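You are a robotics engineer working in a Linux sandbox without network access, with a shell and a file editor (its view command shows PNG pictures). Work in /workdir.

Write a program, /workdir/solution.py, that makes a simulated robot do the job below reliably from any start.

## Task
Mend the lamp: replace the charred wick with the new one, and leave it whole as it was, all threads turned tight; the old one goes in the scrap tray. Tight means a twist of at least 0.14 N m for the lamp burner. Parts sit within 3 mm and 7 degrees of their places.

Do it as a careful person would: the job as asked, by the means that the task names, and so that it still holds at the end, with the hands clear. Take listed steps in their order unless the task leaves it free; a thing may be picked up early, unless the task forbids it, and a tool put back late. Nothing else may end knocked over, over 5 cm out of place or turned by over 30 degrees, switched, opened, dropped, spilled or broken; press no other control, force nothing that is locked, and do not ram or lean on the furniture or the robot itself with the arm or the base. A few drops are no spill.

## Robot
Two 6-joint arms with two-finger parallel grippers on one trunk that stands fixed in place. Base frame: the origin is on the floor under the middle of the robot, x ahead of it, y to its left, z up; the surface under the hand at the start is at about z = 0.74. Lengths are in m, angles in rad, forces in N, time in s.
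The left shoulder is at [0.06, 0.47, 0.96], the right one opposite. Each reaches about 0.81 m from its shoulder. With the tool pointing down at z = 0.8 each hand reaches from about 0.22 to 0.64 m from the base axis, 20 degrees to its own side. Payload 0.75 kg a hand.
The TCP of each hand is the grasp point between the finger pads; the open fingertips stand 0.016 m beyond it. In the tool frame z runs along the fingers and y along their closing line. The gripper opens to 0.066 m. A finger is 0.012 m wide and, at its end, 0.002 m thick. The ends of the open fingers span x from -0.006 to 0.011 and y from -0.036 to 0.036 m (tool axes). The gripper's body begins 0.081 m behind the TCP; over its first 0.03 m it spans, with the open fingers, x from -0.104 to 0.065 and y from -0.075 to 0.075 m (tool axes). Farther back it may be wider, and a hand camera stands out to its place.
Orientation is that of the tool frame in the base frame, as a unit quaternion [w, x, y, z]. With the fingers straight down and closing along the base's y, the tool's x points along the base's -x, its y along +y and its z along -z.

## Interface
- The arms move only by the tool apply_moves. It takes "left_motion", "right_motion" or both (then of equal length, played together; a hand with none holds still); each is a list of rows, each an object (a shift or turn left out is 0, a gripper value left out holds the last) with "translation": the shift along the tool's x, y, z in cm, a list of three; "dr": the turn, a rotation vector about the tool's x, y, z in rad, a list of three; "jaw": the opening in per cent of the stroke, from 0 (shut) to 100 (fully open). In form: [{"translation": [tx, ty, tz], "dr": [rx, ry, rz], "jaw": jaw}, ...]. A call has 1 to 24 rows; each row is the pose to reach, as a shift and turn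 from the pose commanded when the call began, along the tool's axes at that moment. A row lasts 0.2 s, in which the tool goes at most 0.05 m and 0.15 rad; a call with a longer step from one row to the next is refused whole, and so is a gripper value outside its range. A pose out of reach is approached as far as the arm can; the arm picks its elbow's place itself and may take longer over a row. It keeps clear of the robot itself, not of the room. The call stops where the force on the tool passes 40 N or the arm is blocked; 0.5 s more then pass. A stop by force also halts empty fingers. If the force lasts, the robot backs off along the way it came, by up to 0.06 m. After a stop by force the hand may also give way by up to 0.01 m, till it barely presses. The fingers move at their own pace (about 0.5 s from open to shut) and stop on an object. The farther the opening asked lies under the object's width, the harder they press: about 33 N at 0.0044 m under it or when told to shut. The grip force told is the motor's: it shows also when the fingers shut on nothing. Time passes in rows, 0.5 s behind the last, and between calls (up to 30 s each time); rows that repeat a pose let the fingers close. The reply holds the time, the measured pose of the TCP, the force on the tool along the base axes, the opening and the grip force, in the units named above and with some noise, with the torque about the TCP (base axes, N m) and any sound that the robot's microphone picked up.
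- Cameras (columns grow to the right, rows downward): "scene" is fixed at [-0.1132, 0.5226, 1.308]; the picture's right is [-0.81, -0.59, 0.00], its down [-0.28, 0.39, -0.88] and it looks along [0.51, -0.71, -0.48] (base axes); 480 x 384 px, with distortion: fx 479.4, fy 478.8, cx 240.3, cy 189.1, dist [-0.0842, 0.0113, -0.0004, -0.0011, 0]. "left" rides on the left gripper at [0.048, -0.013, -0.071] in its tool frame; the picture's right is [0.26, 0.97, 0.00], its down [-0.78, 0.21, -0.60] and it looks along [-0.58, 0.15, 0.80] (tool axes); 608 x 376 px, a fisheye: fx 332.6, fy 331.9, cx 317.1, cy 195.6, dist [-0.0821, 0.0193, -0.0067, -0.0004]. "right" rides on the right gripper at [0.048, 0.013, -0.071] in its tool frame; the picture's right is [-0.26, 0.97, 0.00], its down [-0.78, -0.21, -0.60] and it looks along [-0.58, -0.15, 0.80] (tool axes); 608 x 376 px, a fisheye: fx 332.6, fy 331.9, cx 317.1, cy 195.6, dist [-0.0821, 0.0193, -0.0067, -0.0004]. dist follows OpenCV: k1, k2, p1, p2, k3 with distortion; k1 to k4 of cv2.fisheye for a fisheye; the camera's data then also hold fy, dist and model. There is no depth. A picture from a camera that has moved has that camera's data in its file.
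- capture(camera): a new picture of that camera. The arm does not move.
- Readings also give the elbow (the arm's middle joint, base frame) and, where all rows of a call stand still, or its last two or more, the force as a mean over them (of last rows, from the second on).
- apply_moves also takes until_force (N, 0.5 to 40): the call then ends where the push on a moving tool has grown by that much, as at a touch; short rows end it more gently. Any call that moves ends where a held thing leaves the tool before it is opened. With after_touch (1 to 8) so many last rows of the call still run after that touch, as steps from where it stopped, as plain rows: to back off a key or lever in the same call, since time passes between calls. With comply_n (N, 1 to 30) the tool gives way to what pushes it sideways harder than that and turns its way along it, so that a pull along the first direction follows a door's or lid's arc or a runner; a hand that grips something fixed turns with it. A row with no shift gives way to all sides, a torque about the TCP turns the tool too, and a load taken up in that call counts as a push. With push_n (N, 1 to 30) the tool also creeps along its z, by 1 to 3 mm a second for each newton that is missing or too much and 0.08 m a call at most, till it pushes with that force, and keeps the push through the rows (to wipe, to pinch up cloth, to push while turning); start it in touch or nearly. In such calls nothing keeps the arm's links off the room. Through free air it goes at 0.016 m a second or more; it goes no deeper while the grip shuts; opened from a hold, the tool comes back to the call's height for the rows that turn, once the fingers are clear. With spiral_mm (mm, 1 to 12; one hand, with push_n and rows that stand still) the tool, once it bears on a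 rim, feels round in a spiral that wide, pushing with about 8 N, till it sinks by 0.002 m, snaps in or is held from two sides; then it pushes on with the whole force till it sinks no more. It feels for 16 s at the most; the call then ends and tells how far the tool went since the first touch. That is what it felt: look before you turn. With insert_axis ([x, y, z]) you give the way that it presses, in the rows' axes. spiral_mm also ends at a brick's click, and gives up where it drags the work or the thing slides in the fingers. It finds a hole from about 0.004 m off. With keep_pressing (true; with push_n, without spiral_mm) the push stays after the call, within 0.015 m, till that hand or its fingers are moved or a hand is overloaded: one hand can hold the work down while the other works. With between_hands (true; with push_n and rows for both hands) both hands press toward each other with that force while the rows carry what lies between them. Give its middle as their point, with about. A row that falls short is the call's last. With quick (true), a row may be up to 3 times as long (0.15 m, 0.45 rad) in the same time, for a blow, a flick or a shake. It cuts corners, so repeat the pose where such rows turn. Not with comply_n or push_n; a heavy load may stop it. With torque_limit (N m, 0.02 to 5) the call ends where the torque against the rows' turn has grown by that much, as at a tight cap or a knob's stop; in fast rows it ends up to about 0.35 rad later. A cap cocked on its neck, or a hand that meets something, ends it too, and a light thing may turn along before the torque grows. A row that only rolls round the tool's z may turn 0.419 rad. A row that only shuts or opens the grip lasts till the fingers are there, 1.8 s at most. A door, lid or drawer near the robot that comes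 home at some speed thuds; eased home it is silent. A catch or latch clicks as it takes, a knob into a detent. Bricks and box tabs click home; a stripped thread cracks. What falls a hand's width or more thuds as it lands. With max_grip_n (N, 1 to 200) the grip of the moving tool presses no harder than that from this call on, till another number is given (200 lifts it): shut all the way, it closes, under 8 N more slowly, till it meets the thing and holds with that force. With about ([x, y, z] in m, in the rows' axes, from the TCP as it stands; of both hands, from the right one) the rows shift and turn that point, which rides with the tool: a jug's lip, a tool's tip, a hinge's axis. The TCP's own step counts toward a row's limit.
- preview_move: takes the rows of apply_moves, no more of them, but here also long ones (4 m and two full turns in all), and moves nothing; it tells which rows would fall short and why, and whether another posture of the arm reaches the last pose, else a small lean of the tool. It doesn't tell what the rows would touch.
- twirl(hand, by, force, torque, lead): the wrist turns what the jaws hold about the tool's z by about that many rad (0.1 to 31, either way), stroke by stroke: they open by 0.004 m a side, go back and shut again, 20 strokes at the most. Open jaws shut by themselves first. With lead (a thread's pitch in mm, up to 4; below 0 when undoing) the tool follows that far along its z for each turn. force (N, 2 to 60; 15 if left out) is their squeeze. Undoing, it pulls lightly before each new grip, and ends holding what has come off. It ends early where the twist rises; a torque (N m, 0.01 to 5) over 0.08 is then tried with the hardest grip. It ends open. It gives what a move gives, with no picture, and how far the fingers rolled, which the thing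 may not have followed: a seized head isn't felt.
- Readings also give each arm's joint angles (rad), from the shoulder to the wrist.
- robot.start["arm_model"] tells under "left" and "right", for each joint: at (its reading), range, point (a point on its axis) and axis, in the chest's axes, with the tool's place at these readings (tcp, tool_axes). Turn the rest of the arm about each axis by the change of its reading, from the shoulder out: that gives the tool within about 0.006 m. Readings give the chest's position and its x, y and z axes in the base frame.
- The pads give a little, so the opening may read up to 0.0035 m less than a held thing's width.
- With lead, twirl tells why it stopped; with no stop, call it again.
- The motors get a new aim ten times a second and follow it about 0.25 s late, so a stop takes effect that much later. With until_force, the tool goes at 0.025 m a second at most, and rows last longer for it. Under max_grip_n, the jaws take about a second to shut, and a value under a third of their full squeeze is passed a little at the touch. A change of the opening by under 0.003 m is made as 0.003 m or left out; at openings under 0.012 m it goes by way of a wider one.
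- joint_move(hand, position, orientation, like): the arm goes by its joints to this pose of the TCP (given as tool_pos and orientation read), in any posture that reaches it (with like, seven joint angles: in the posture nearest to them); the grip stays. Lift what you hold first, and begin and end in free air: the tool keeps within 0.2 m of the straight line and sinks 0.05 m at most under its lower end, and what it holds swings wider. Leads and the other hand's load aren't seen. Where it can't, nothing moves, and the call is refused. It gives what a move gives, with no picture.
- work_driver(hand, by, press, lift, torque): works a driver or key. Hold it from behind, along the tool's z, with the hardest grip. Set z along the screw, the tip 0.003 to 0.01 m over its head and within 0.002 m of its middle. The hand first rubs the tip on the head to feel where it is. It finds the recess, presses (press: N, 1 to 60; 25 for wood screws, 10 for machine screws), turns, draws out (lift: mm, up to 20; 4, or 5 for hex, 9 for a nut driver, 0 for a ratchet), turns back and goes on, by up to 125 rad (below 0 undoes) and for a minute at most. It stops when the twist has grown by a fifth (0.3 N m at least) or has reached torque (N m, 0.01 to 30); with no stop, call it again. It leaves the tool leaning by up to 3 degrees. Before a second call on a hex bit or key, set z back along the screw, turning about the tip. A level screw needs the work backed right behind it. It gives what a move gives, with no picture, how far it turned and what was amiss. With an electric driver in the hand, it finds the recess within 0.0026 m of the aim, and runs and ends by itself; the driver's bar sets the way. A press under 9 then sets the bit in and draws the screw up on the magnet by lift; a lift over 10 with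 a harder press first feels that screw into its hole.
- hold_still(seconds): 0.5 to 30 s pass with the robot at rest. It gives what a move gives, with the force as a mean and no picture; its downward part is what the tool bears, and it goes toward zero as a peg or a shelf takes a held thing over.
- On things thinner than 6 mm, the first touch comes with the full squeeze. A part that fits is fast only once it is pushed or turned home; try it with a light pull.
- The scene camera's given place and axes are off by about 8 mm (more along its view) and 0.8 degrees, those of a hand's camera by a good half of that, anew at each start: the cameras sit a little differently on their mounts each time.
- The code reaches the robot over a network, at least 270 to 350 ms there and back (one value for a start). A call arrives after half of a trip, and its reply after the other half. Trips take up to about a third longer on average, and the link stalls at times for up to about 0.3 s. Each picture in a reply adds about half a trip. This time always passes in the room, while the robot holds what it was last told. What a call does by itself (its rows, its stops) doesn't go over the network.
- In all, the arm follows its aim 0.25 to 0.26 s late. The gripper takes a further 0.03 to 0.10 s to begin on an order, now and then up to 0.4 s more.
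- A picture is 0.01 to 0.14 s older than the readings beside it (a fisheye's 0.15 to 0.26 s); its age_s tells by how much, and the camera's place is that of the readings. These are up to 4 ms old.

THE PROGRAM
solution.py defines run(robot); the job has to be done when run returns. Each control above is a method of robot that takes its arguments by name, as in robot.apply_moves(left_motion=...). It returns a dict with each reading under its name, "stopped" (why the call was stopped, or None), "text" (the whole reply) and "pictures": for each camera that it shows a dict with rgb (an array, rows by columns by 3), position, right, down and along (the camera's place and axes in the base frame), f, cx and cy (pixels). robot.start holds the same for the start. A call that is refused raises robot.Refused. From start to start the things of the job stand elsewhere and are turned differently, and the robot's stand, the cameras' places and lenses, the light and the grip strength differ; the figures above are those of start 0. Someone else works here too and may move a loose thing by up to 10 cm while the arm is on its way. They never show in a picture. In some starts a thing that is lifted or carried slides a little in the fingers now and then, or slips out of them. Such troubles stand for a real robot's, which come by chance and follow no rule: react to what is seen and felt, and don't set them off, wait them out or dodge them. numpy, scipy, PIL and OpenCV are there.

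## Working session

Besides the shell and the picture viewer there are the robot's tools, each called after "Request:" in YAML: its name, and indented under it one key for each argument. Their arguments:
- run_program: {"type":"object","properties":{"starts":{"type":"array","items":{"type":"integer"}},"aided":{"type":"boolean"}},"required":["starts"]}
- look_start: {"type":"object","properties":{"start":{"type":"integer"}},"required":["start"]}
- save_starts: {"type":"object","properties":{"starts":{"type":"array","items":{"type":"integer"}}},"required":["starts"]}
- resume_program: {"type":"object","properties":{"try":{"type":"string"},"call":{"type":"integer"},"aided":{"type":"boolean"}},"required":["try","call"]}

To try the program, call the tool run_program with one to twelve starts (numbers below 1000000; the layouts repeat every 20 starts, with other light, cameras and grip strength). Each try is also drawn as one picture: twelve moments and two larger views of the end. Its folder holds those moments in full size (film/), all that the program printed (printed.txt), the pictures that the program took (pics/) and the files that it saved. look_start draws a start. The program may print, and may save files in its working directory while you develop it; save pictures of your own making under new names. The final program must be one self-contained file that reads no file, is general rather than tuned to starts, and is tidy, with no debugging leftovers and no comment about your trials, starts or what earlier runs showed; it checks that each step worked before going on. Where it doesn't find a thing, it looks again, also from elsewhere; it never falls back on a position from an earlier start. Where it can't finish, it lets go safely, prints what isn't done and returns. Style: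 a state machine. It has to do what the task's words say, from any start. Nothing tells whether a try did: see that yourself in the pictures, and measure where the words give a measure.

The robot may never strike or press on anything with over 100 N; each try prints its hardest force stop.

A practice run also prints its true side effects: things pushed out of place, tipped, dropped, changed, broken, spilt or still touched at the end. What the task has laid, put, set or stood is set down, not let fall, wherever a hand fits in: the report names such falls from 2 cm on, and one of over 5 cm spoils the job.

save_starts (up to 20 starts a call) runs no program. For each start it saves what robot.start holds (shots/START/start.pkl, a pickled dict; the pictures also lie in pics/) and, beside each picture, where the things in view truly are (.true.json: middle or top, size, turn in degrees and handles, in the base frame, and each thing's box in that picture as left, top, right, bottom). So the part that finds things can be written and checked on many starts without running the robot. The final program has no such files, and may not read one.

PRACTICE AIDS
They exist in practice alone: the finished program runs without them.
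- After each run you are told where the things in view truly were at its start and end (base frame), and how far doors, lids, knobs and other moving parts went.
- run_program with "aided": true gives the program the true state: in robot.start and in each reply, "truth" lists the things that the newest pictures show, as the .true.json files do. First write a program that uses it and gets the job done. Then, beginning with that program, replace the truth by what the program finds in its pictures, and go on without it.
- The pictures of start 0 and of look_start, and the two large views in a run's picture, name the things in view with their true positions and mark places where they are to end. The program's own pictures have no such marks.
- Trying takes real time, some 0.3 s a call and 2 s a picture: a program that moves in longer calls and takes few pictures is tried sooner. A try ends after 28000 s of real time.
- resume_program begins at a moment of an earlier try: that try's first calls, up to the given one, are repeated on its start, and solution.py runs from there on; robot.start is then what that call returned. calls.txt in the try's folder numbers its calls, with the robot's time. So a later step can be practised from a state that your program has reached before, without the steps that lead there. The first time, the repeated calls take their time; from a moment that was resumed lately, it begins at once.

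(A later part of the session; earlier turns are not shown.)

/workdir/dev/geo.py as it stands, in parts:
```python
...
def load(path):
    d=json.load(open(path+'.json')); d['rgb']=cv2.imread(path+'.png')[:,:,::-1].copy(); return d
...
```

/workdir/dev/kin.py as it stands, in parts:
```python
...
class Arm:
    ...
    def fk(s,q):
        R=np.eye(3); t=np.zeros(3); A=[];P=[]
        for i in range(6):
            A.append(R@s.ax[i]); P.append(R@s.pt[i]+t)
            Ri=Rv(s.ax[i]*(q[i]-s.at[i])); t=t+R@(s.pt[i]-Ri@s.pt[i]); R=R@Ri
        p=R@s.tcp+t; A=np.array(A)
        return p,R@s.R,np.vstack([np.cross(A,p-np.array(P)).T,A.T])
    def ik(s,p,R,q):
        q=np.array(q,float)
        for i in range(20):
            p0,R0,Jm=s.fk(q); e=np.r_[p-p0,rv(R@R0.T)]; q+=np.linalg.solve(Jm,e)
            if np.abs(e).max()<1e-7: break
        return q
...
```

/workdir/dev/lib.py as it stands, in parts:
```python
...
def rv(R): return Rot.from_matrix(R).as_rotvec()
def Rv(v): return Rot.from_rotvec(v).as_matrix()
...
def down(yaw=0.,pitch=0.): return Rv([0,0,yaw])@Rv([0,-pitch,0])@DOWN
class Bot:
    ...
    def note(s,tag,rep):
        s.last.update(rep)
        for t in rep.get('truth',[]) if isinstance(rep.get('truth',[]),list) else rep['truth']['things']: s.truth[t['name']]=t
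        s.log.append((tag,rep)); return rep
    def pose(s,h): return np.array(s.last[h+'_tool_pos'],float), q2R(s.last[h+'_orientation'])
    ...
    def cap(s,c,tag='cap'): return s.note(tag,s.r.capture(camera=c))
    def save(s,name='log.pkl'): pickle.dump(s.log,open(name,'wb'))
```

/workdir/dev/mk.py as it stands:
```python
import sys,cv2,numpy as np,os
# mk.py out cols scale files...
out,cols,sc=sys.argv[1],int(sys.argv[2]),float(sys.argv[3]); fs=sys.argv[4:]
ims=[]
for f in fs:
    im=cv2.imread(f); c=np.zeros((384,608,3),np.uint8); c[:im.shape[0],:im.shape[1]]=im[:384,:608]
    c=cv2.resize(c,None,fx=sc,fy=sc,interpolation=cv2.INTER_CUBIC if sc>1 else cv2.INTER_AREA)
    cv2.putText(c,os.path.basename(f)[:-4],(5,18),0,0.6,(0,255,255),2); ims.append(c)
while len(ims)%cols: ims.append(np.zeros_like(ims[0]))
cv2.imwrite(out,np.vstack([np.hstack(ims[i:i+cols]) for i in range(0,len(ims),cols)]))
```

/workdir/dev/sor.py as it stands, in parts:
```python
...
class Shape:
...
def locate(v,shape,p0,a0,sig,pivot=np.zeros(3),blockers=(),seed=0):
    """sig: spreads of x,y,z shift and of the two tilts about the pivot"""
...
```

```bash
cd /workdir; cat > dev/off.py <<'E'
from sor import *
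import kin
P,D=pickle.load(open('dev/ba2.pkl','rb'))
from scipy.optimize import least_squares
out=[]
for d in D:
    f=d['fit']
    if f is None: continue
    f=locate(d['v'],Shape(d['names'],P),f['p'],f['a'],[.002,.002,.003,.02,.02])
    if f is None: continue
    out.append(dict(run=d['run'],h=d['h'],names=d['names'],W=d['W'],P=d['P'],R=d['R'],q=np.array(d['l'][d['h']+'_joint angles'])[kin.J],p=f['p'],a=f['a'],sd=f['sd'],Q=f['q'],n=f['n'],tag=d['tag'],F=d['l'][d['h']+'_force'],T=d['l'][d['h']+'_torque']))
pickle.dump(out,open('dev/off.pkl','wb'))
print(len(out))
E
python3 dev/off.py
cat > dev/off2.py <<'E'
import sys; sys.path.insert(0,'dev')
from vis import *
import kin
from scipy.optimize import least_squares
O=pickle.load(open('dev/off.pkl','rb'))
for st in (7,6,14):
  s0=pickle.load(open(f'shots/{st}/start.pkl','rb'))
  for h in ('left','right'):
    S=[o for o in O if o['run'].endswith(f'start{st}') and o['h']==h and o['Q']>0.2 and o['n']>100]
    if len(S)<5: continue
    a=kin.Arm(s0,h)
    def res(x,model):
        r=[]
        for o in S:
            q=o['q']+x[:6]
            if model>=1:
                Jm=a.fk(o['q'])[2]; g=Jm[2]  # lever arms
                q=q+x[6:12]*g
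            p,R,_=a.fk(q)
            r.append(np.r_[(R@o['p']+p-o['W'])*1000/np.array([1,1,1.5]),np.degrees((R@o['a'])[:2])*2*min(1,0.004/o['sd'][3:].max())])
        return np.r_[np.ravel(r),x/0.2]
    for model in (0,1):
        f=least_squares(res,np.zeros(12),args=(model,),loss='soft_l1')
        r=f.fun[:-12].reshape(-1,5)
        print(st,h,len(S),model,np.degrees(f.x).round(1),'rms',np.sqrt((r**2).mean(0)).round(2),'med',np.median(abs(r),0).round(2))
    if st==7 and h=='left':
        for o,rr in list(zip(S,r))[::3]: print(o['run'][:3],o['tag'],o['names'][-1],o['P'].round(2),rr.round(1))
E
python3 dev/off2.py
```

```text
222
7 left 80 0 [-1.2  0.4 -0.7  1.6  2.1  1.5  0.   0.   0.   0.   0.   0. ] rms [0.7  1.09 0.49 0.65 0.69] med [0.41 0.63 0.38 0.33 0.22]
7 left 80 1 [-1.2  0.8 -0.8  1.6  2.1  1.5 -0.   0.8  0.   7.  -0.3 -0. ] rms [0.66 1.   0.54 0.63 0.69] med [0.41 0.66 0.34 0.3  0.2 ]
002 cap shade [0.35 0.12 1.02] [-1.   1.9 -0.  -0.1 -0.2]
003 above shade [0.41 0.12 0.98] [ 0.2  0.3 -0.1 -0.6  0.5]
003 cap chimney [0.43 0.26 0.84] [ 0.1  0.5 -0.8 -0.1  0.1]
003 at chimney chimney [0.41 0.12 0.92] [ 0.3 -0.4  0.9  0.8  2. ]
003 cap chimney [0.32 0.24 0.85] [-0.5 -0.3 -0.2 -0.1 -0.1]
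003 cap chimney [0.32 0.24 0.91] [-0.1 -1.  -0.8  0.   0.1]
003 above burner2 burner [0.41 0.12 0.86] [-0.2  0.3 -0.3 -0.2  0.1]
003 twirled burner [0.41 0.11 0.81] [ 0.8  2.1  0.2 -0.3 -0.4]
005 open burner [0.41 0.12 0.82] [-0.4  0.3  0.  -0.1  1. ]
006 cap old [0.29 0.13 0.81] [-0.1 -1.1 -0.6 -0.4  0.1]
006 above wick old [0.41 0.12 0.87] [-0.   0.3 -0.4  0.1  1.3]
006 at wick shade [0.41 0.12 0.83] [ 0.8 -0.6 -0.2 -0.6  0.5]
006 cap foot [0.32 0.18 0.78] [ 0.5  0.6 -0.8 -0.4 -0.1]
006 cap foot [0.31 0.19 0.81] [ 0.4 -0.7 -0.7 -0.7  0.3]
006 above tube foot [0.41 0.12 0.87] [-0.6  0.3 -0.3  0.1  0.5]
006 above tube shade [0.37 0.16 0.9 ] [-1.2 -0.3  0.1 -0.3 -0.3]
007 finger shade [0.39 0.26 0.84] [-0.3  0.9 -1.2  0.7 -0.2]
007 rnd shade [0.35 0.15 0.98] [-0.8 -0.9  0.5 -0.2  0.2]
007 rnd shade [0.35 0.17 0.99] [ 0.5 -1.2  0.6 -0.4  0.2]
007 rnd shade [0.32 0.18 0.99] [-0.4 -0.8  0.6 -0.1  0.2]
007 rnd shade [0.39 0.16 0.99] [ 0.   1.5 -0.4 -0.3 -0.3]
007 rnd shade [0.36 0.21 0.98] [-0.2 -0.8  0.4 -0.1  0.2]
007 rnd shade [0.39 0.18 0.99] [ 0.8  0.9 -0.  -0.5  0.1]
007 rnd shade [0.4  0.16 0.99] [-0.5  0.3 -0.1 -0.2  0.2]
007 rnd shade [0.36 0.17 0.99] [-0.7  0.2 -0.1 -0.2  0.1]
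007 roll shade [0.41 0.12 1.  ] [-0.4  0.   0.5 -0.4  0.5]
007 roll shade [0.41 0.12 1.  ] [-0.5  2.8  0.2  0.1 -0.4]
7 right 51 0 [ 1.2  0.8 -1.3 -2.7  1.3  2.8  0.   0.   0.   0.   0.   0. ] rms [3.79 1.91 1.74 0.18 0.4 ] med [0.35 0.28 0.17 0.09 0.13]
7 right 51 1 [ 1.2  1.  -1.  -2.8  1.1  3.   0.   0.5  0.9  0.  -3.1  0. ] rms [3.53 1.89 1.81 0.2  0.4 ] med [0.29 0.34 0.1  0.06 0.13]
6 left 34 0 [ 1.8  0.1  0.  -4.5 -0.8 -1.2  0.   0.   0.   0.   0.   0. ] rms [0.7  0.93 0.33 0.21 0.26] med [0.29 0.45 0.25 0.13 0.21]
6 left 34 1 [ 1.8  0.1 -0.1 -4.5 -0.8 -1.3 -0.   0.1 -0.5  6.4 -1.7 -0. ] rms [0.66 0.8  0.31 0.21 0.24] med [0.33 0.34 0.25 0.12 0.19]
14 left 34 0 [ 1.   1.  -0.7 -3.9  1.4  0.9  0.   0.   0.   0.   0.   0. ] rms [0.72 0.99 0.55 0.2  0.35] med [0.37 0.7  0.34 0.12 0.23]
14 left 34 1 [ 1.   1.7 -1.1 -3.9  1.4  0.7  0.   2.  -1.6  8.5  3.7  0. ] rms [0.61 0.75 0.46 0.25 0.35] med [0.42 0.45 0.14 0.13 0.23]
```

```bash
cd /workdir; python3 dev/kin.py 2>&1 | grep -v '^[124] \[' | head -40; ls shots/0/pics; python3 dev/mk.py view/a.png 3 0.9 shots/0/pics/*left.png shots/0/pics/*right.png shots/3/pics/*left.png shots/3/pics/*right.png shots/6/pics/*left.png shots/6/pics/*right.png shots/11/pics/*left.png shots/11/pics/*right.png shots/14/pics/*right.png; cat shots/0/pics/*left.true.json | head -c 2500
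```

```text
fk err mean [ 0.0124  0.1179  0.0825  0.0055 -0.0037  0.0147] sd [0.2582 0.243  0.2957 0.0552 0.0652 0.0638]
0 k [-27.61   0.07] res 0.217 up mrad 5.5 2.2 dn -1.4 2.7 range -6.7 10.3
1 k [23.34  0.48] res 0.623 up mrad 8.8 3.6 dn -13.8 2.8 range -20.2 15.3
2 k [-241.68   -1.  ] res 1.352 up mrad 4.3 3.6 dn -13.1 5.6 range -24.8 11.9
3 k [-8.64 -0.02] res 0.128 up mrad 0.3 2.5 dn -5.5 2.1 range -9.5 5.6
4 k [140.95  -0.17] res 1.636 up mrad 3.8 4.5 dn -1.6 3.3 range -9.3 13.1
5 k [-13.37   0.03] res 0.051 up mrad 7.5 3.1 dn -2.1 3.3 range -8.6 15.9
hold [ 0.0005 -0.0004 -0.0001]
cam in tool [ 0.0484 -0.0122 -0.0706] [0.3005 0.1754 0.236 ]
fk err mean [-0.0826 -0.      0.0306 -0.0137  0.0044  0.0011] sd [0.2561 0.2922 0.3153 0.0572 0.0633 0.0745]
0 k [-43.05   0.02] res 0.236 up mrad 4.4 2.6 dn -2.5 2.3 range -6.9 11.7
1 k [22.92  0.53] res 0.619 up mrad 6.1 3.7 dn -16.4 4.0 range -24.8 12.8
2 k [-236.16    0.13] res 1.595 up mrad 7.3 5.4 dn -7.6 5.5 range -17.4 22.9
3 k [-6.63  0.01] res 0.147 up mrad 3.0 2.6 dn -3.2 2.5 range -7.8 7.2
4 k [85.12  0.2 ] res 1.716 up mrad -0.1 3.8 dn -3.8 4.4 range -14.0 6.8
5 k [-11.59   0.01] res 0.05 up mrad 5.7 2.7 dn -4.0 3.2 range -9.2 10.2
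hold [ 0.      0.0003 -0.0013]
cam in tool [ 0.0478 -0.0119 -0.0704] [0.2113 0.2213 0.2437]
fk err mean [-0.0105 -0.0265 -0.0304 -0.0028 -0.0068  0.006 ] sd [0.2422 0.2229 0.324  0.0672 0.0634 0.0597]
0 k [-34.6   -0.05] res 0.229 up mrad 3.9 2.2 dn -4.7 2.0 range -9.4 9.8
1 k [25.3   0.36] res 0.593 up mrad 8.0 4.1 dn -11.3 2.7 range -16.0 14.3
2 k [-245.22   -0.63] res 0.915 up mrad 6.4 3.1 dn -12.7 3.4 range -21.7 13.4
3 k [-3.19  0.  ] res 0.162 up mrad 6.2 2.8 dn 0.3 2.4 range -3.9 13.2
4 k [133.81  -0.07] res 1.372 up mrad 4.0 3.1 dn -3.1 2.5 range -9.9 11.8
5 k [-10.59  -0.01] res 0.054 up mrad 3.8 3.6 dn -6.7 3.2 range -15.1 12.0
hold [0.0006 0.     0.0001]
cam in tool [ 0.0482 -0.0122 -0.0706] [0.4347 0.3119 0.2895]
000_left.json
000_left.png
000_left.true.json
000_right.json
000_right.png
000_right.true.json
000_scene.json
000_scene.png
000_scene.true.json
{"time_s": 0.0, "things": [{"name": "new wick", "centre": [0.325, -0.193, 0.756], "size": [0.028, 0.027, 0.032], "yaw": -69.0, "tilt": 0, "foot_top_z": [0.74, 0.772], "box": [29, -17, 66, 23]}, {"name": "lamp chimney", "centre": [0.31, 0.12, 0.872], "size": [0.057, 0.057, 0.126], "yaw": -90.0, "tilt": 0, "foot_top_z": [0.809, 0.935], "box": [130, -48, 213, 22]}, {"name": "lamp shade", "centre": [0.31, 0.12, 0.88], "size": [0.118, 0.118, 0.042], "yaw": -90.0, "tilt": 0, "foot_top_z": [0.859, 0.901], "box": [119, -83, 279, 67]}, {"name": "lamp burner", "centre": [0.31, 0.12, 0.81], "size": [0.052, 0.052, 0.033], "yaw": -90.0, "tilt": 0, "foot_top_z": [0.794, 0.827], "box": [187, -24, 206, 1]}, {"name": "lamp scrap", "top": [0.306, -0.065, 0.744], "size": [0.084, 0.064], "yaw": 101.0}, {"name": "paraffin lamp foot", "centre": [0.31, 0.12, 0.786], "size": [0.112, 0.112, 0.092], "yaw": -90.0, "tilt": 0, "foot_top_z":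 [0.74, 0.832], "box": [171, -44, 284, 41]}, {"name": "scrap tray", "centre": [0.306, -0.065, 0.751], "size": [0.09, 0.07, 0.022], "yaw": 101.0, "tilt": 0, "foot_top_z": [0.74, 0.762], "box": [59, -60, 156, 28]}, {"name": "leaflet", "centre": [0.565, 0.052, 0.873], "size": [0.42, 0.193, 0.265], "yaw": -82.0, "tilt": 0, "foot_top_z": [0.74, 1.005], "box": [19, 69, 311, 378]}, {"name": "mould side", "centre": [0.34, -0.369, 0.773], "size": [0.2, 0.013, 0.055], "yaw": 180.0, "tilt": 0, "foot_top_z": [0.746, 0.801], "box": [-11, 50, 3, 75]}]}
```

View /workdir/view/a.png

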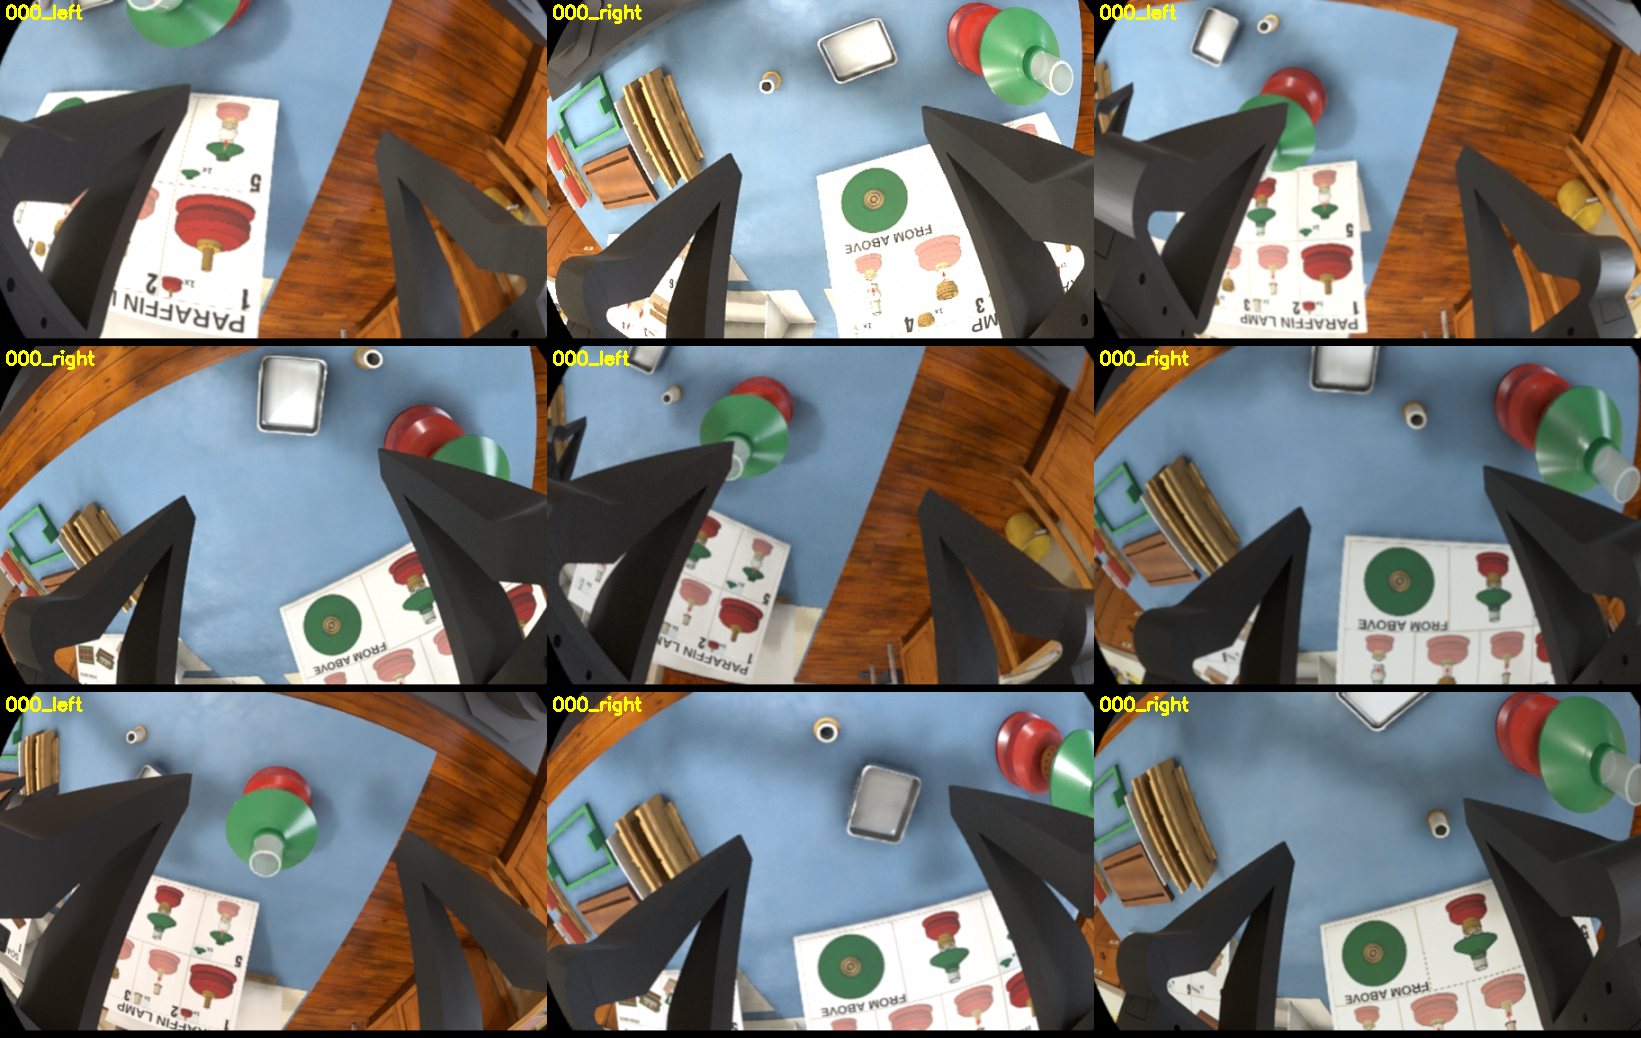

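```bash
cd /workdir; cat > dev/e6.py <<'E'
def run(robot):
    b=Bot(robot); data=[]; h='left'; a=Arm(robot.start,h)
    cmd={h:b.pose(h) for h in ('left','right')}
    def mv(h,p1,R1,hold=0,step=0.03,tag='mv',n=None):
        p,R=cmd[h]; t=R.T@(np.array(p1)-p); w=rv(R.T@R1)
        n=n or max(1,int(np.ceil(max(np.linalg.norm(t)/step,np.linalg.norm(w)/0.14))))
        rows=[dict(translation=list(t*100*i/n),dr=list(w*i/n)) for i in list(range(1,n+1))+[n]*hold]
        r=b.note(tag,robot.apply_moves(**{h+'_motion':rows})); cmd[h]=(np.array(p1,float),R1)
        data.append((tag,h,cmd[h][0],R1,{k:v for k,v in r.items() if k not in('pictures','truth','text')}))
        if r['stopped']: print(r['stopped'])
    L=np.array(b.truth['paraffin lamp foot']['centre'])
    mv('right',[0.3,-0.25,1.0],down(0.6))
    yaw=np.arctan2(L[1]-0.47,L[0]-0.06); D=down(yaw); c=np.array([L[0]-0.03,L[1]+0.03,1.02])
    mv(h,c,D)
    q=a.ik(c,D,np.array(b.last['left_joint angles'])[J])
    def mq(q,tag,**k): mv(h,*a.fk(q)[:2],tag=tag,**k)
    for j,st in ((0,1.5e-3),(1,3e-3),(2,3e-3),(3,2e-3),(4,2e-3),(5,2e-3)):
        for s in [1]*10+[-1]*20+[1]*14:
            q[j]+=s*st; mq(q,f'j{j}')
            if j==0 and round(q[j]/st)%2==0: b.cap(h,'j0')
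    c=np.array([L[0]-0.02,L[1]+0.15,1.0]); mv(h,c,D)
    for st in (0.002,0.005,0.015):
        for s in [-1]*10+[1]*10:
            c=c+[0,0,s*st]; mv(h,c,D,tag=f'z{st}')
    pickle.dump(data,open('data.pkl','wb')); b.save()
E
(cat dev/lib.py; sed -n '3,19p' dev/kin.py; cat dev/e6.py) > solution.py; python3 -c "import solution"; sed -n '3,20p' dev/kin.py | tail -3
```

```text
        for i in range(20):
            p0,R0,Jm=s.fk(q); e=np.r_[p-p0,rv(R@R0.T)]; q+=np.linalg.solve(Jm,e)
            if np.abs(e).max()<1e-7: break
```

Request:
run_program:
  starts: [7]
  aided: true

```text
start 7: the program crashed; ended at 4 s after 2 calls; force stops 0; side effects: none; picture: runs/008_start7/film.png
truly, at the start (base frame, m): new wick middle [0.422, -0.172, 0.756], turned -174.0 degrees; lamp chimney middle [0.41, 0.12, 0.872], turned -90.0 degrees; lamp shade middle [0.41, 0.12, 0.88], turned -90.0 degrees; lamp burner middle [0.41, 0.12, 0.81], turned -90.0 degrees; lamp scrap top [0.485, -0.034, 0.744], turned -35.0 degrees; paraffin lamp foot middle [0.41, 0.12, 0.786], turned -90.0 degrees; scrap tray middle [0.485, -0.034, 0.751], turned -35.0 degrees; mould side middle [0.44, -0.369, 0.773], turned 180.0 degrees
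truly, at the end (base frame, m): new wick middle [0.422, -0.172, 0.756], turned -174.0 degrees; lamp chimney middle [0.41, 0.12, 0.872], turned -90.0 degrees; lamp shade middle [0.41, 0.12, 0.88], turned -90.0 degrees; lamp scrap top [0.485, -0.034, 0.744], turned -35.0 degrees; paraffin lamp foot middle [0.41, 0.12, 0.786], turned -90.0 degrees; mould side middle [0.44, -0.369, 0.773], turned 180.0 degrees; mould side middle [0.44, -0.413, 0.773], turned 180.0 degrees; long divider middle [0.44, -0.459, 0.77], turned 0.0 degrees; scrap tray middle [0.485, -0.034, 0.751], turned -35.0 degrees; leaflet middle [0.698, 0.031, 0.873], turned -80.0 degrees
Traceback (most recent call last):
  File "solution.py", line 77, in run
    q[j]+=s*st; mq(q,f'j{j}')
    ~^^^
TypeError: 'NoneType' object is not subscriptable
```

```bash
cd /workdir; (cat dev/lib.py; sed -n '3,21p' dev/kin.py; cat dev/e6.py) > solution.py; sed -n 21p dev/kin.py
```

```text
        return q
```

Request:
run_program:
  starts: [7]
  aided: true

```text
start 7: the program ran to its end; ended at 358 s after 349 calls; force stops 0; side effects: none; picture: runs/009_start7/film.png
truly, at the start (base frame, m): new wick middle [0.422, -0.172, 0.756], turned -174.0 degrees; lamp chimney middle [0.41, 0.12, 0.872], turned -90.0 degrees; lamp shade middle [0.41, 0.12, 0.88], turned -90.0 degrees; lamp burner middle [0.41, 0.12, 0.81], turned -90.0 degrees; lamp scrap top [0.485, -0.034, 0.744], turned -35.0 degrees; paraffin lamp foot middle [0.41, 0.12, 0.786], turned -90.0 degrees; scrap tray middle [0.485, -0.034, 0.751], turned -35.0 degrees; mould side middle [0.44, -0.369, 0.773], turned 180.0 degrees
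truly, at the end (base frame, m): new wick middle [0.422, -0.172, 0.756], turned -174.0 degrees; lamp chimney middle [0.41, 0.12, 0.872], turned -90.0 degrees; lamp shade middle [0.41, 0.12, 0.88], turned -90.0 degrees; lamp burner middle [0.41, 0.12, 0.81], turned -90.0 degrees; lamp scrap top [0.485, -0.034, 0.744], turned -35.0 degrees; paraffin lamp foot middle [0.41, 0.12, 0.786], turned -90.0 degrees; mould side middle [0.44, -0.369, 0.773], turned 180.0 degrees; mould side middle [0.44, -0.413, 0.773], turned 180.0 degrees; long divider middle [0.44, -0.459, 0.77], turned 0.0 degrees; scrap tray middle [0.485, -0.034, 0.751], turned -35.0 degrees; leaflet middle [0.698, 0.031, 0.873], turned -80.0 degrees
```

```bash
cd /workdir; cat > dev/p6.py <<'E'
import sys; sys.path.insert(0,'dev')
from kin import *
import glob
d=sorted(glob.glob('runs/*_start7'))[-1]
log=pickle.load(open(d+'/log.pkl','rb')); data=pickle.load(open(d+'/data.pkl','rb'))
a=Arm(log[0][1],'left')
try:
    import matplotlib; print('mpl')
except Exception as e: print(e)
for j in range(6):
    S=[x for x in data if x[0]==f'j{j}']
    q=np.array([np.array(x[4]['left_joint angles'])[J] for x in S]); qc=np.array([a.ik(x[2],x[3],qq) for x,qq in zip(S,q)])
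    print(j,'cmd',np.round((qc[:,j]-qc[0,j])*1e3).astype(int).tolist()); print(j,'  q',np.round((q[:,j]-qc[0,j])*1e3).astype(int).tolist()); print('   others sd',(q.std(0)*1e3).round(1))
for st in (0.002,0.005,0.015):
    S=[x for x in data if x[0]==f'z{st}']
    e=np.array([(np.array(x[4]['left_tool_pos'])-x[2])@down(-0.785)*[-1,1,-1] for x in S])*1e3
    print(st); print(e.T.round(1))
E
python3 dev/p6.py
```

```text
No module named 'matplotlib'
0 cmd [0, 2, 3, 5, 6, 7, 9, 10, 12, 13, 12, 10, 9, 7, 6, 5, 3, 2, 0, -1, -3, -4, -6, -7, -9, -10, -12, -13, -15, -16, -15, -13, -12, -10, -9, -7, -6, -4, -3, -1, 0, 2, 3, 5]
0   q [2, 2, 2, 2, 2, 2, 2, 4, 5, 11, 11, 11, 11, 11, 9, 7, 7, 7, 4, 4, 4, 0, 0, -3, -5, -7, -7, -7, -9, -17, -17, -17, -17, -17, -17, -14, -12, -12, -9, -7, -3, -3, -3, -3]
   others sd [8.8 1.  1.8 1.3 3.1 1.8]
1 cmd [0, 3, 6, 9, 12, 15, 18, 21, 24, 27, 24, 21, 18, 15, 12, 9, 6, 3, 0, -3, -6, -9, -12, -15, -18, -21, -24, -27, -30, -33, -30, -27, -24, -21, -18, -15, -12, -9, -6, -3, 0, 3, 6, 9]
1   q [-2, -2, 0, 0, 10, 10, 10, 16, 17, 17, 19, 19, 19, 21, 19, 19, 19, 19, 17, 16, 16, 16, 9, 7, 5, 2, -5, -11, -11, -16, -18, -18, -18, -18, -18, -18, -18, -16, -16, -11, -9, -5, 3, 3]
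   others sd [ 1.1 14.   1.5  1.   3.6  0.6]
2 cmd [0, 3, 6, 9, 12, 15, 18, 21, 24, 27, 24, 21, 18, 15, 12, 9, 6, 3, 0, -3, -6, -9, -12, -15, -18, -21, -24, -27, -30, -33, -30, -27, -24, -21, -18, -15, -12, -9, -6, -3, 0, 3, 6, 9]
2   q [-4, -4, -4, 3, 3, 12, 12, 12, 19, 22, 22, 22, 21, 21, 17, 15, 10, 8, 5, 5, 3, -2, -6, -7, -13, -13, -18, -20, -25, -28, -28, -25, -23, -21, -21, -20, -20, -16, -14, -9, -9, -4, -2, 0]
   others sd [ 0.9  1.4 15.4  0.3  2.8  0. ]
3 cmd [0, 2, 4, 6, 8, 10, 12, 14, 16, 18, 16, 14, 12, 10, 8, 6, 4, 2, 0, -2, -4, -6, -8, -10, -12, -14, -16, -18, -20, -22, -20, -18, -16, -14, -12, -10, -8, -6, -4, -2, 0, 2, 4, 6]
3   q [1, 1, 1, 7, 7, 7, 7, 7, 14, 14, 14, 14, 14, 12, 12, 12, 12, 7, 7, 7, 0, 0, -2, -2, -2, -7, -7, -7, -11, -14, -14, -14, -14, -14, -11, -11, -11, -2, -2, -2, -2, 0, 0, 0]
   others sd [0.3 0.5 2.2 9.  2.2 0. ]
4 cmd [0, 2, 4, 6, 8, 10, 12, 14, 16, 18, 16, 14, 12, 10, 8, 6, 4, 2, 0, -2, -4, -6, -8, -10, -12, -14, -16, -18, -20, -22, -20, -18, -16, -14, -12, -10, -8, -6, -4, -2, 0, 2, 4, 6]
4   q [-3, 4, 4, 4, 4, 4, 17, 17, 17, 17, 17, 17, 18, 15, 15, 10, 10, 10, 6, 4, 1, 1, 1, -8, -8, -8, -11, -11, -11, -11, -15, -15, -15, -15, -18, -4, -4, -4, -4, -4, -4, -3, -1, -3]
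   others sd [ 0.   1.   1.4  1.1 10.6  0. ]
5 cmd [0, 2, 4, 6, 8, 10, 12, 14, 16, 18, 16, 14, 12, 10, 8, 6, 4, 2, 0, -2, -4, -6, -8, -10, -12, -14, -16, -18, -20, -22, -20, -18, -16, -14, -12, -10, -8, -6, -4, -2, 0, 2, 4, 6]
5   q [-3, -3, 2, 2, 2, 2, 2, 2, 2, 2, 2, 2, 2, 4, 4, 4, 4, 4, 4, -1, -1, -1, -1, -6, -8, -8, -10, -10, -11, -15, -17, -17, -17, -17, -17, -15, -11, -11, -11, -11, -11, -4, 1, 1]
   others sd [0.8 0.8 1.2 1.5 3.3 7.3]
0.002
[[ 2.8  1.9  1.9  1.8  1.1  1.6  1.5  2.   2.3  2.3  2.1  0.4 -0.8 -1.3 -1.  -1.6 -1.6 -1.3 -1.9 -1.7]
 [ 0.4  0.2  0.4  0.3  0.2  0.4  0.4  0.3  0.6  0.4  0.4 -0.3 -0.5 -0.6 -0.6 -0.9 -0.7 -0.5 -0.5 -0.6]
 [-3.  -3.4 -3.4 -2.  -2.6 -0.7 -0.8  0.5  1.7  2.4  0.3 -2.  -3.5 -5.6 -5.7 -6.8 -7.4 -7.3 -7.8 -8.6]]
0.005
[[ 0.9  1.6  2.1  1.6  0.8  1.1  1.4  1.8  2.   1.9  0.3 -1.5 -2.1 -1.  -1.5 -1.5 -1.3 -1.7 -1.2 -1.5]
 [ 0.2  0.1  0.2  0.1  0.1 -0.  -0.   0.4  0.3  0.2 -0.3 -0.5 -0.8 -0.7 -0.8 -0.8 -0.7 -1.  -0.5 -0.8]
 [-3.5 -1.   0.7  1.9  2.5  3.6  3.9  4.   4.8  4.5 -0.7 -4.  -6.5 -6.9 -8.6 -7.9 -7.4 -8.  -8.2 -7.8]]
0.015
[[ 1.3  0.8  1.6  1.8  1.9  2.5  2.6  2.8  3.2  3.4 -3.2 -3.6 -3.7 -4.  -4.  -3.4 -1.9 -1.5 -0.6 -0.3]
 [-0.1 -0.3  0.1 -0.   0.1  0.4  0.2  0.3  0.5  0.6 -1.2 -1.3 -1.6 -1.7 -1.8 -1.7 -1.5 -1.2 -1.2 -1. ]
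 [ 1.1  4.7  5.4  5.5  5.7  5.5  5.2  4.6  4.6  4.9 -6.3 -6.9 -8.  -7.2 -8.3 -7.6 -8.4 -8.8 -9.5 -9.4]]
```

```bash
cd /workdir; cat >> dev/p6.py <<'E'
print('-----')
for j in (0,4,5):
    S=[x for x in data if x[0]==f'j{j}']
    q=np.array([np.array(x[4]['left_joint angles'])[J] for x in S]); qc=np.array([a.ik(x[2],x[3],qq) for x,qq in zip(S,q)])
    tau=np.array([a.fk(qq)[2].T@np.r_[x[4]['left_force'],x[4]['left_torque']] for x,qq in zip(S,q)])
    print(j,[(int(round(c)),int(round(d)),round(float(t),2)) for c,d,t in zip((qc[:,j]-qc[0,j])*1e3,(q[:,j]-qc[0,j])*1e3,tau[:,j])])
print(np.diff([x[4]['time_s'] for x in data]).round(1)[:60])
print([r['text'] for t,r in log if t=='j5'][3])
E
python3 dev/p6.py | sed -n '/-----/,$p'
```

```text
-----
0 [(0, 2, 0.03), (2, 2, -0.35), (3, 2, 0.13), (5, 2, -0.22), (6, 2, -0.14), (7, 2, -0.23), (9, 2, -0.15), (10, 4, -0.4), (12, 5, -0.29), (13, 11, -0.19), (12, 11, -0.41), (10, 11, -0.51), (9, 11, -0.05), (7, 11, 0.01), (6, 9, 0.58), (5, 7, 0.3), (3, 7, 0.24), (2, 7, -0.13), (0, 4, 0.18), (-1, 4, 0.5), (-3, 4, 0.44), (-4, 0, 0.0), (-6, 0, 0.27), (-7, -3, 0.09), (-9, -5, 0.19), (-10, -7, 0.14), (-12, -7, -0.17), (-13, -7, 0.7), (-15, -9, -0.07), (-16, -17, 0.37), (-15, -17, -0.02), (-13, -17, -0.01), (-12, -17, -0.15), (-10, -17, -0.44), (-9, -17, -0.25), (-7, -14, -0.74), (-6, -12, -0.45), (-4, -12, -0.11), (-3, -9, -0.08), (-1, -7, -0.4), (0, -3, -0.09), (2, -3, -0.13), (3, -3, -0.05), (5, -3, -0.66)]
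4 [(0, -3, -0.05), (2, 4, 1.2), (4, 4, 0.2), (6, 4, -0.32), (8, 4, -0.86), (10, 4, -1.09), (12, 17, 0.52), (14, 17, 0.51), (16, 17, 0.23), (18, 17, -0.88), (16, 17, -0.21), (14, 17, 0.19), (12, 18, 0.89), (10, 15, 0.02), (8, 15, 1.08), (6, 10, 0.28), (4, 10, -0.07), (2, 10, 1.13), (0, 6, -0.01), (-2, 4, 1.22), (-4, 1, 0.13), (-6, 1, 0.12), (-8, 1, 1.28), (-10, -8, -0.42), (-12, -8, -0.11), (-14, -8, 1.16), (-16, -11, -0.16), (-18, -11, 0.04), (-20, -11, 1.04), (-22, -11, 0.97), (-20, -15, -0.88), (-18, -15, -0.93), (-16, -15, -0.89), (-14, -15, -0.76), (-12, -18, -1.15), (-10, -4, 1.16), (-8, -4, 1.06), (-6, -4, -0.13), (-4, -4, -0.2), (-2, -4, -1.31), (0, -4, -1.36), (2, -3, -0.16), (4, -1, -0.71), (6, -3, -1.39)]
5 [(0, -3, 0.04), (2, -3, 0.03), (4, 2, -0.04), (6, 2, 0.1), (8, 2, 0.07), (10, 2, -0.08), (12, 2, -0.07), (14, 2, -0.12), (16, 2, -0.08), (18, 2, -0.07), (16, 2, -0.1), (14, 2, -0.07), (12, 2, -0.11), (10, 4, -0.12), (8, 4, -0.11), (6, 4, -0.11), (4, 4, -0.01), (2, 4, -0.0), (0, 4, -0.0), (-2, -1, 0.08), (-4, -1, 0.11), (-6, -1, 0.07), (-8, -1, 0.08), (-10, -6, 0.08), (-12, -8, 0.1), (-14, -8, 0.14), (-16, -10, 0.09), (-18, -10, 0.08), (-20, -11, 0.08), (-22, -15, 0.1), (-20, -17, 0.1), (-18, -17, 0.08), (-16, -17, 0.1), (-14, -17, 0.1), (-12, -17, 0.07), (-10, -15, -0.1), (-8, -11, -0.12), (-6, -11, -0.11), (-4, -11, -0.09), (-2, -11, -0.06), (0, -11, -0.09), (2, -4, -0.09), (4, 1, -0.13), (6, 1, -0.03)]
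[2.  1.1 1.1 1.5 1.1 1.6 1.  1.6 1.  1.6 1.1 1.5 1.1 1.5 1.1 1.5 1.2 1.5 1.1 1.5 1.1 1.5 1.1 1.6 1.  1.6 1.  1.6 1.  1.6 1.  1.6 1.1 1.5 1.1 1.5 1.1 1.7 1.1
 1.5 1.1 1.6 1.  1.6 1.  1.6 1.  1.1 1.  1.1 1.  1.1 1.  1.1 1.  1.1 1.  1.1 1.  1.1]
time_s: 251.2
left_tool_pos: [0.3745, 0.1494, 1.0097]
left_orientation: [-0.019, 0.383, 0.923, 0.002]
left_force: [-3.2, 1.7, -0.6]
left_torque: [0.06, -0.04, 0.1]
left_gripper_width: 0.066
left_finger_force: 0.0
left_joint angles: [0.791, 0.342, 0.0, 1.272, 0.01, 1.564, 0.003]
left_elbow: [0.1699, 0.3582, 1.2229]
right_tool_pos: [0.2973, -0.2504, 1.0009]
right_orientation: [0.001, -0.294, 0.956, 0.004]
right_force: [0.0, 0.4, 1.1]
right_torque: [0.02, 0.02, -0.03]
right_gripper_width: 0.066
right_finger_force: 0.0
right_joint angles: [0.742, -0.099, 0.0, 1.885, 0.007, 1.353, 0.143]
right_elbow: [0.0821, -0.45, 1.2639]
left joints allow a turn about the tool's z of: [2.967, -2.967]
chest position: [0.0001, 0.0, 0.9602]
chest axes: [[1.0, 0.0, 0.0], [0.0, 1.0, 0.0], [0.0, 0.0, 1.0]]
```

```bash
cd /workdir; cat > dev/e7.py <<'E'
def run(robot):
    b=Bot(robot); data=[]; h='left'; a=Arm(robot.start,h); rng=np.random.default_rng(0)
    cmd={h:b.pose(h) for h in ('left','right')}
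    def path(h,poses,tag='mv',**kw):
        p,R=cmd[h]
        rows=[dict(translation=list(R.T@(np.array(p1)-p)*100),dr=list(rv(R.T@R1))) for p1,R1 in poses]
        r=b.note(tag,robot.apply_moves(**{h+'_motion':rows},**kw)); cmd[h]=(np.array(poses[-1][0],float),poses[-1][1])
        data.append((tag,h,cmd[h][0],cmd[h][1],{k:v for k,v in r.items() if k not in('pictures','truth','text')}))
        if r['stopped']: print(r['stopped'])
    def line(A,B,n): return [(A[0]+(np.array(B[0])-A[0])*i/n,A[1]@Rv(rv(A[1].T@B[1])*i/n)) for i in range(1,n+1)]
    L=np.array(b.truth['paraffin lamp foot']['centre'])
    path('right',line(cmd['right'],([0.3,-0.25,1.0],down(0.6)),10))
    c=np.array([L[0]-0.02,L[1]+0.15,0.86]); yaw=np.arctan2(c[1]-0.47,c[0]-0.06); D=down(yaw)
    path(h,line(cmd[h],(c+[0,0,0.15],D),10)); path(h,line(cmd[h],(c,D),10))
    q0=a.ik(c,D,np.array(b.last['left_joint angles'])[J])
    for mode,n in (('A',1),('A',3),('B',2),('C',1),('D',1)):
        for k in range(12):
            g=c+rng.normal(size=3)*[0.002,0.002,0.0005]; G=(g,D); qg=a.ik(g,D,q0); qu=a.ik(g+[0,0,0.025],D,q0)
            off=np.array([0.025,0,0,0.03,0,0])
            if mode=='A':
                U=a.fk(qu+off)[:2]; P=line(cmd[h],U,2)+[U]+line(U,G,n)
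            elif mode=='B':
                U=a.fk(qu+off)[:2]; V=a.fk(qu)[:2]; P=line(cmd[h],U,2)+[U]+line(U,V,2)+line(V,G,n)
            elif mode=='C':
                U=a.fk(qu)[:2]; P=line(cmd[h],U,1)+[a.fk(qu+off*s)[:2] for s in (0.8,-0.6,0.45,-0.33,0.24,-0.16,0.1,0)]+line(U,G,2)
            elif mode=='D':
                U=a.fk(qu)[:2]; P=line(cmd[h],U,1)+[U]+line(U,G,2)
            path(h,P,tag=f'{mode}{n}'); path(h,line(G,(g-[0,0,0.008],D),2),tag=f'{mode}{n}d')
    pickle.dump(data,open('data.pkl','wb')); b.save()
E
(cat dev/lib.py; sed -n '3,21p' dev/kin.py; cat dev/e7.py) > solution.py
cat > dev/p7.py <<'E'
import sys; sys.path.insert(0,'dev')
from kin import *
import glob
last=sorted(glob.glob('runs/*'))[-1][:8]
for d in glob.glob(last+'*'):
  log=pickle.load(open(d+'/log.pkl','rb')); data=pickle.load(open(d+'/data.pkl','rb')); a=Arm(log[0][1],'left'); print(d)
  for t in ('A1','A3','B2','C1','D1'):
    E=[]
    for tt in (t,t+'d'):
        S=[x for x in data if x[0]==tt]
        E.append(np.array([(np.array(x[4]['left_tool_pos'])-x[2])@x[3]*[-1,1,-1] for x in S])*1e3)
    S=[x for x in data if x[0]==t]
    q=np.array([np.array(x[4]['left_joint angles'])[J] for x in S]); qc=np.array([a.ik(x[2],x[3],qq) for x,qq in zip(S,q)])
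    print(t,'mean',E[0].mean(0).round(1),'sd',E[0][1:].std(0).round(2),'| then',(E[1]-E[0]).mean(0).round(2),'sd',(E[1]-E[0]).std(0).round(2),'| q sd',((qc-q)[1:].std(0)*1e3).round(1))
E
```

```text
(no output)
```

Request:
run_program:
  starts: [7,14]
  aided: true

```text
start 7: the program ran to its end; ended at 211 s after 123 calls; force stops 0; side effects: none; picture: runs/010_start7/film.png
truly, at the start (base frame, m): new wick middle [0.422, -0.172, 0.756], turned -174.0 degrees; lamp chimney middle [0.41, 0.12, 0.872], turned -90.0 degrees; lamp shade middle [0.41, 0.12, 0.88], turned -90.0 degrees; lamp burner middle [0.41, 0.12, 0.81], turned -90.0 degrees; lamp scrap top [0.485, -0.034, 0.744], turned -35.0 degrees; paraffin lamp foot middle [0.41, 0.12, 0.786], turned -90.0 degrees; scrap tray middle [0.485, -0.034, 0.751], turned -35.0 degrees; mould side middle [0.44, -0.369, 0.773], turned 180.0 degrees
truly, at the end (base frame, m): new wick middle [0.422, -0.172, 0.756], turned -174.0 degrees; lamp chimney middle [0.41, 0.12, 0.872], turned -90.0 degrees; lamp shade middle [0.41, 0.12, 0.88], turned -90.0 degrees; lamp scrap top [0.485, -0.034, 0.744], turned -35.0 degrees; paraffin lamp foot middle [0.41, 0.12, 0.786], turned -90.0 degrees; mould side middle [0.44, -0.369, 0.773], turned 180.0 degrees; mould side middle [0.44, -0.413, 0.773], turned 180.0 degrees; scrap tray middle [0.485, -0.034, 0.751], turned -35.0 degrees; long divider middle [0.44, -0.459, 0.77], turned 0.0 degrees; leaflet middle [0.698, 0.031, 0.873], turned -80.0 degrees

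start 14: the program ran to its end; ended at 217 s after 123 calls; force stops 0; side effects: none; picture: runs/010_start14/film.png
truly, at the start (base frame, m): new wick middle [0.47, 0.029, 0.756], turned 115.0 degrees; lamp chimney middle [0.36, 0.17, 0.872], turned -90.0 degrees; lamp shade middle [0.36, 0.17, 0.88], turned -90.0 degrees; lamp burner middle [0.36, 0.17, 0.81], turned -90.0 degrees; lamp scrap top [0.293, -0.009, 0.744], turned -57.0 degrees; scrap tray middle [0.293, -0.009, 0.751], turned -57.0 degrees; paraffin lamp foot middle [0.36, 0.17, 0.786], turned -90.0 degrees; leaflet middle [0.685, 0.05, 0.873], turned -80.0 degrees; mould side middle [0.39, -0.318, 0.773], turned 180.0 degrees; mould side middle [0.39, -0.362, 0.773], turned 180.0 degrees
truly, at the end (base frame, m): new wick middle [0.47, 0.029, 0.756], turned 115.0 degrees; lamp chimney middle [0.36, 0.17, 0.872], turned -90.0 degrees; lamp shade middle [0.36, 0.17, 0.88], turned -90.0 degrees; lamp burner middle [0.36, 0.17, 0.81], turned -90.0 degrees; lamp scrap top [0.293, -0.009, 0.744], turned -57.0 degrees; paraffin lamp foot middle [0.36, 0.17, 0.786], turned -90.0 degrees; mould side middle [0.39, -0.318, 0.773], turned 180.0 degrees; mould side middle [0.39, -0.362, 0.773], turned 180.0 degrees; long divider middle [0.39, -0.409, 0.77], turned 0.0 degrees; scrap tray middle [0.293, -0.009, 0.751], turned -57.0 degrees; clamping frame middle [0.302, -0.58, 0.757], turned -90.0 degrees; leaflet middle [0.685, 0.05, 0.873], turned -80.0 degrees; mould base middle [0.47, -0.58, 0.748], turned -90.0 degrees
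```

```bash
cd /workdir; python3 dev/p7.py
```

```text
runs/010_start7
A1 mean [ 2.5 -3.8  5.3] sd [0.58 0.87 0.62] | then [ 0.13  0.52 -0.47] sd [0.46 0.32 0.47] | q sd [2.3 2.3 3.  2.2 3.3 1.8]
A3 mean [ 2.8 -4.   4.7] sd [0.32 0.46 0.6 ] | then [-0.18  0.37 -0.07] sd [0.35 0.25 0.7 ] | q sd [1.5 1.4 3.8 2.  5.5 1.2]
B2 mean [ 2.6 -2.9  5. ] sd [0.7  0.51 0.57] | then [ 0.32  0.07 -0.18] sd [0.4  0.1  0.38] | q sd [0.6 2.7 3.4 1.8 3.1 1.3]
C1 mean [ 2.8 -1.1  4.9] sd [0.48 0.6  0.48] | then [-0.1   0.07  0.02] sd [0.59 0.14 0.72] | q sd [1.6 2.3 3.4 1.  3.2 2.2]
D1 mean [ 2.5 -0.4  4.9] sd [0.64 0.9  0.59] | then [ 0.24  0.07 -0.21] sd [0.53 0.13 0.68] | q sd [2.7 2.9 2.4 0.8 1.4 2.4]
runs/010_start14
A1 mean [ 3.6 -3.1  5.6] sd [0.3  0.55 0.49] | then [ 0.34  0.51 -0.67] sd [0.34 0.35 0.25] | q sd [2.3 2.5 2.1 2.9 3.3 2.7]
A3 mean [ 3.7 -2.8  5.2] sd [0.32 0.3  0.3 ] | then [ 0.37  0.17 -0.07] sd [0.4  0.29 0.29] | q sd [1.5 1.6 2.2 2.3 2.7 2.5]
B2 mean [ 3.4 -2.7  5.1] sd [0.4  0.38 0.4 ] | then [ 0.24  0.12 -0.14] sd [0.46 0.26 0.32] | q sd [2.  1.3 1.8 2.5 2.4 1. ]
C1 mean [ 3.6 -0.9  5.3] sd [0.4  0.24 0.55] | then [ 0.28 -0.06 -0.11] sd [0.3  0.18 0.4 ] | q sd [0.9 2.1 2.3 1.7 3.4 1.6]
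D1 mean [ 3.4 -0.3  5.3] sd [0.33 0.98 0.45] | then [ 0.05 -0.07 -0.32] sd [0.35 0.16 0.45] | q sd [3.1 1.4 1.4 0.  1.1 3.2]
```

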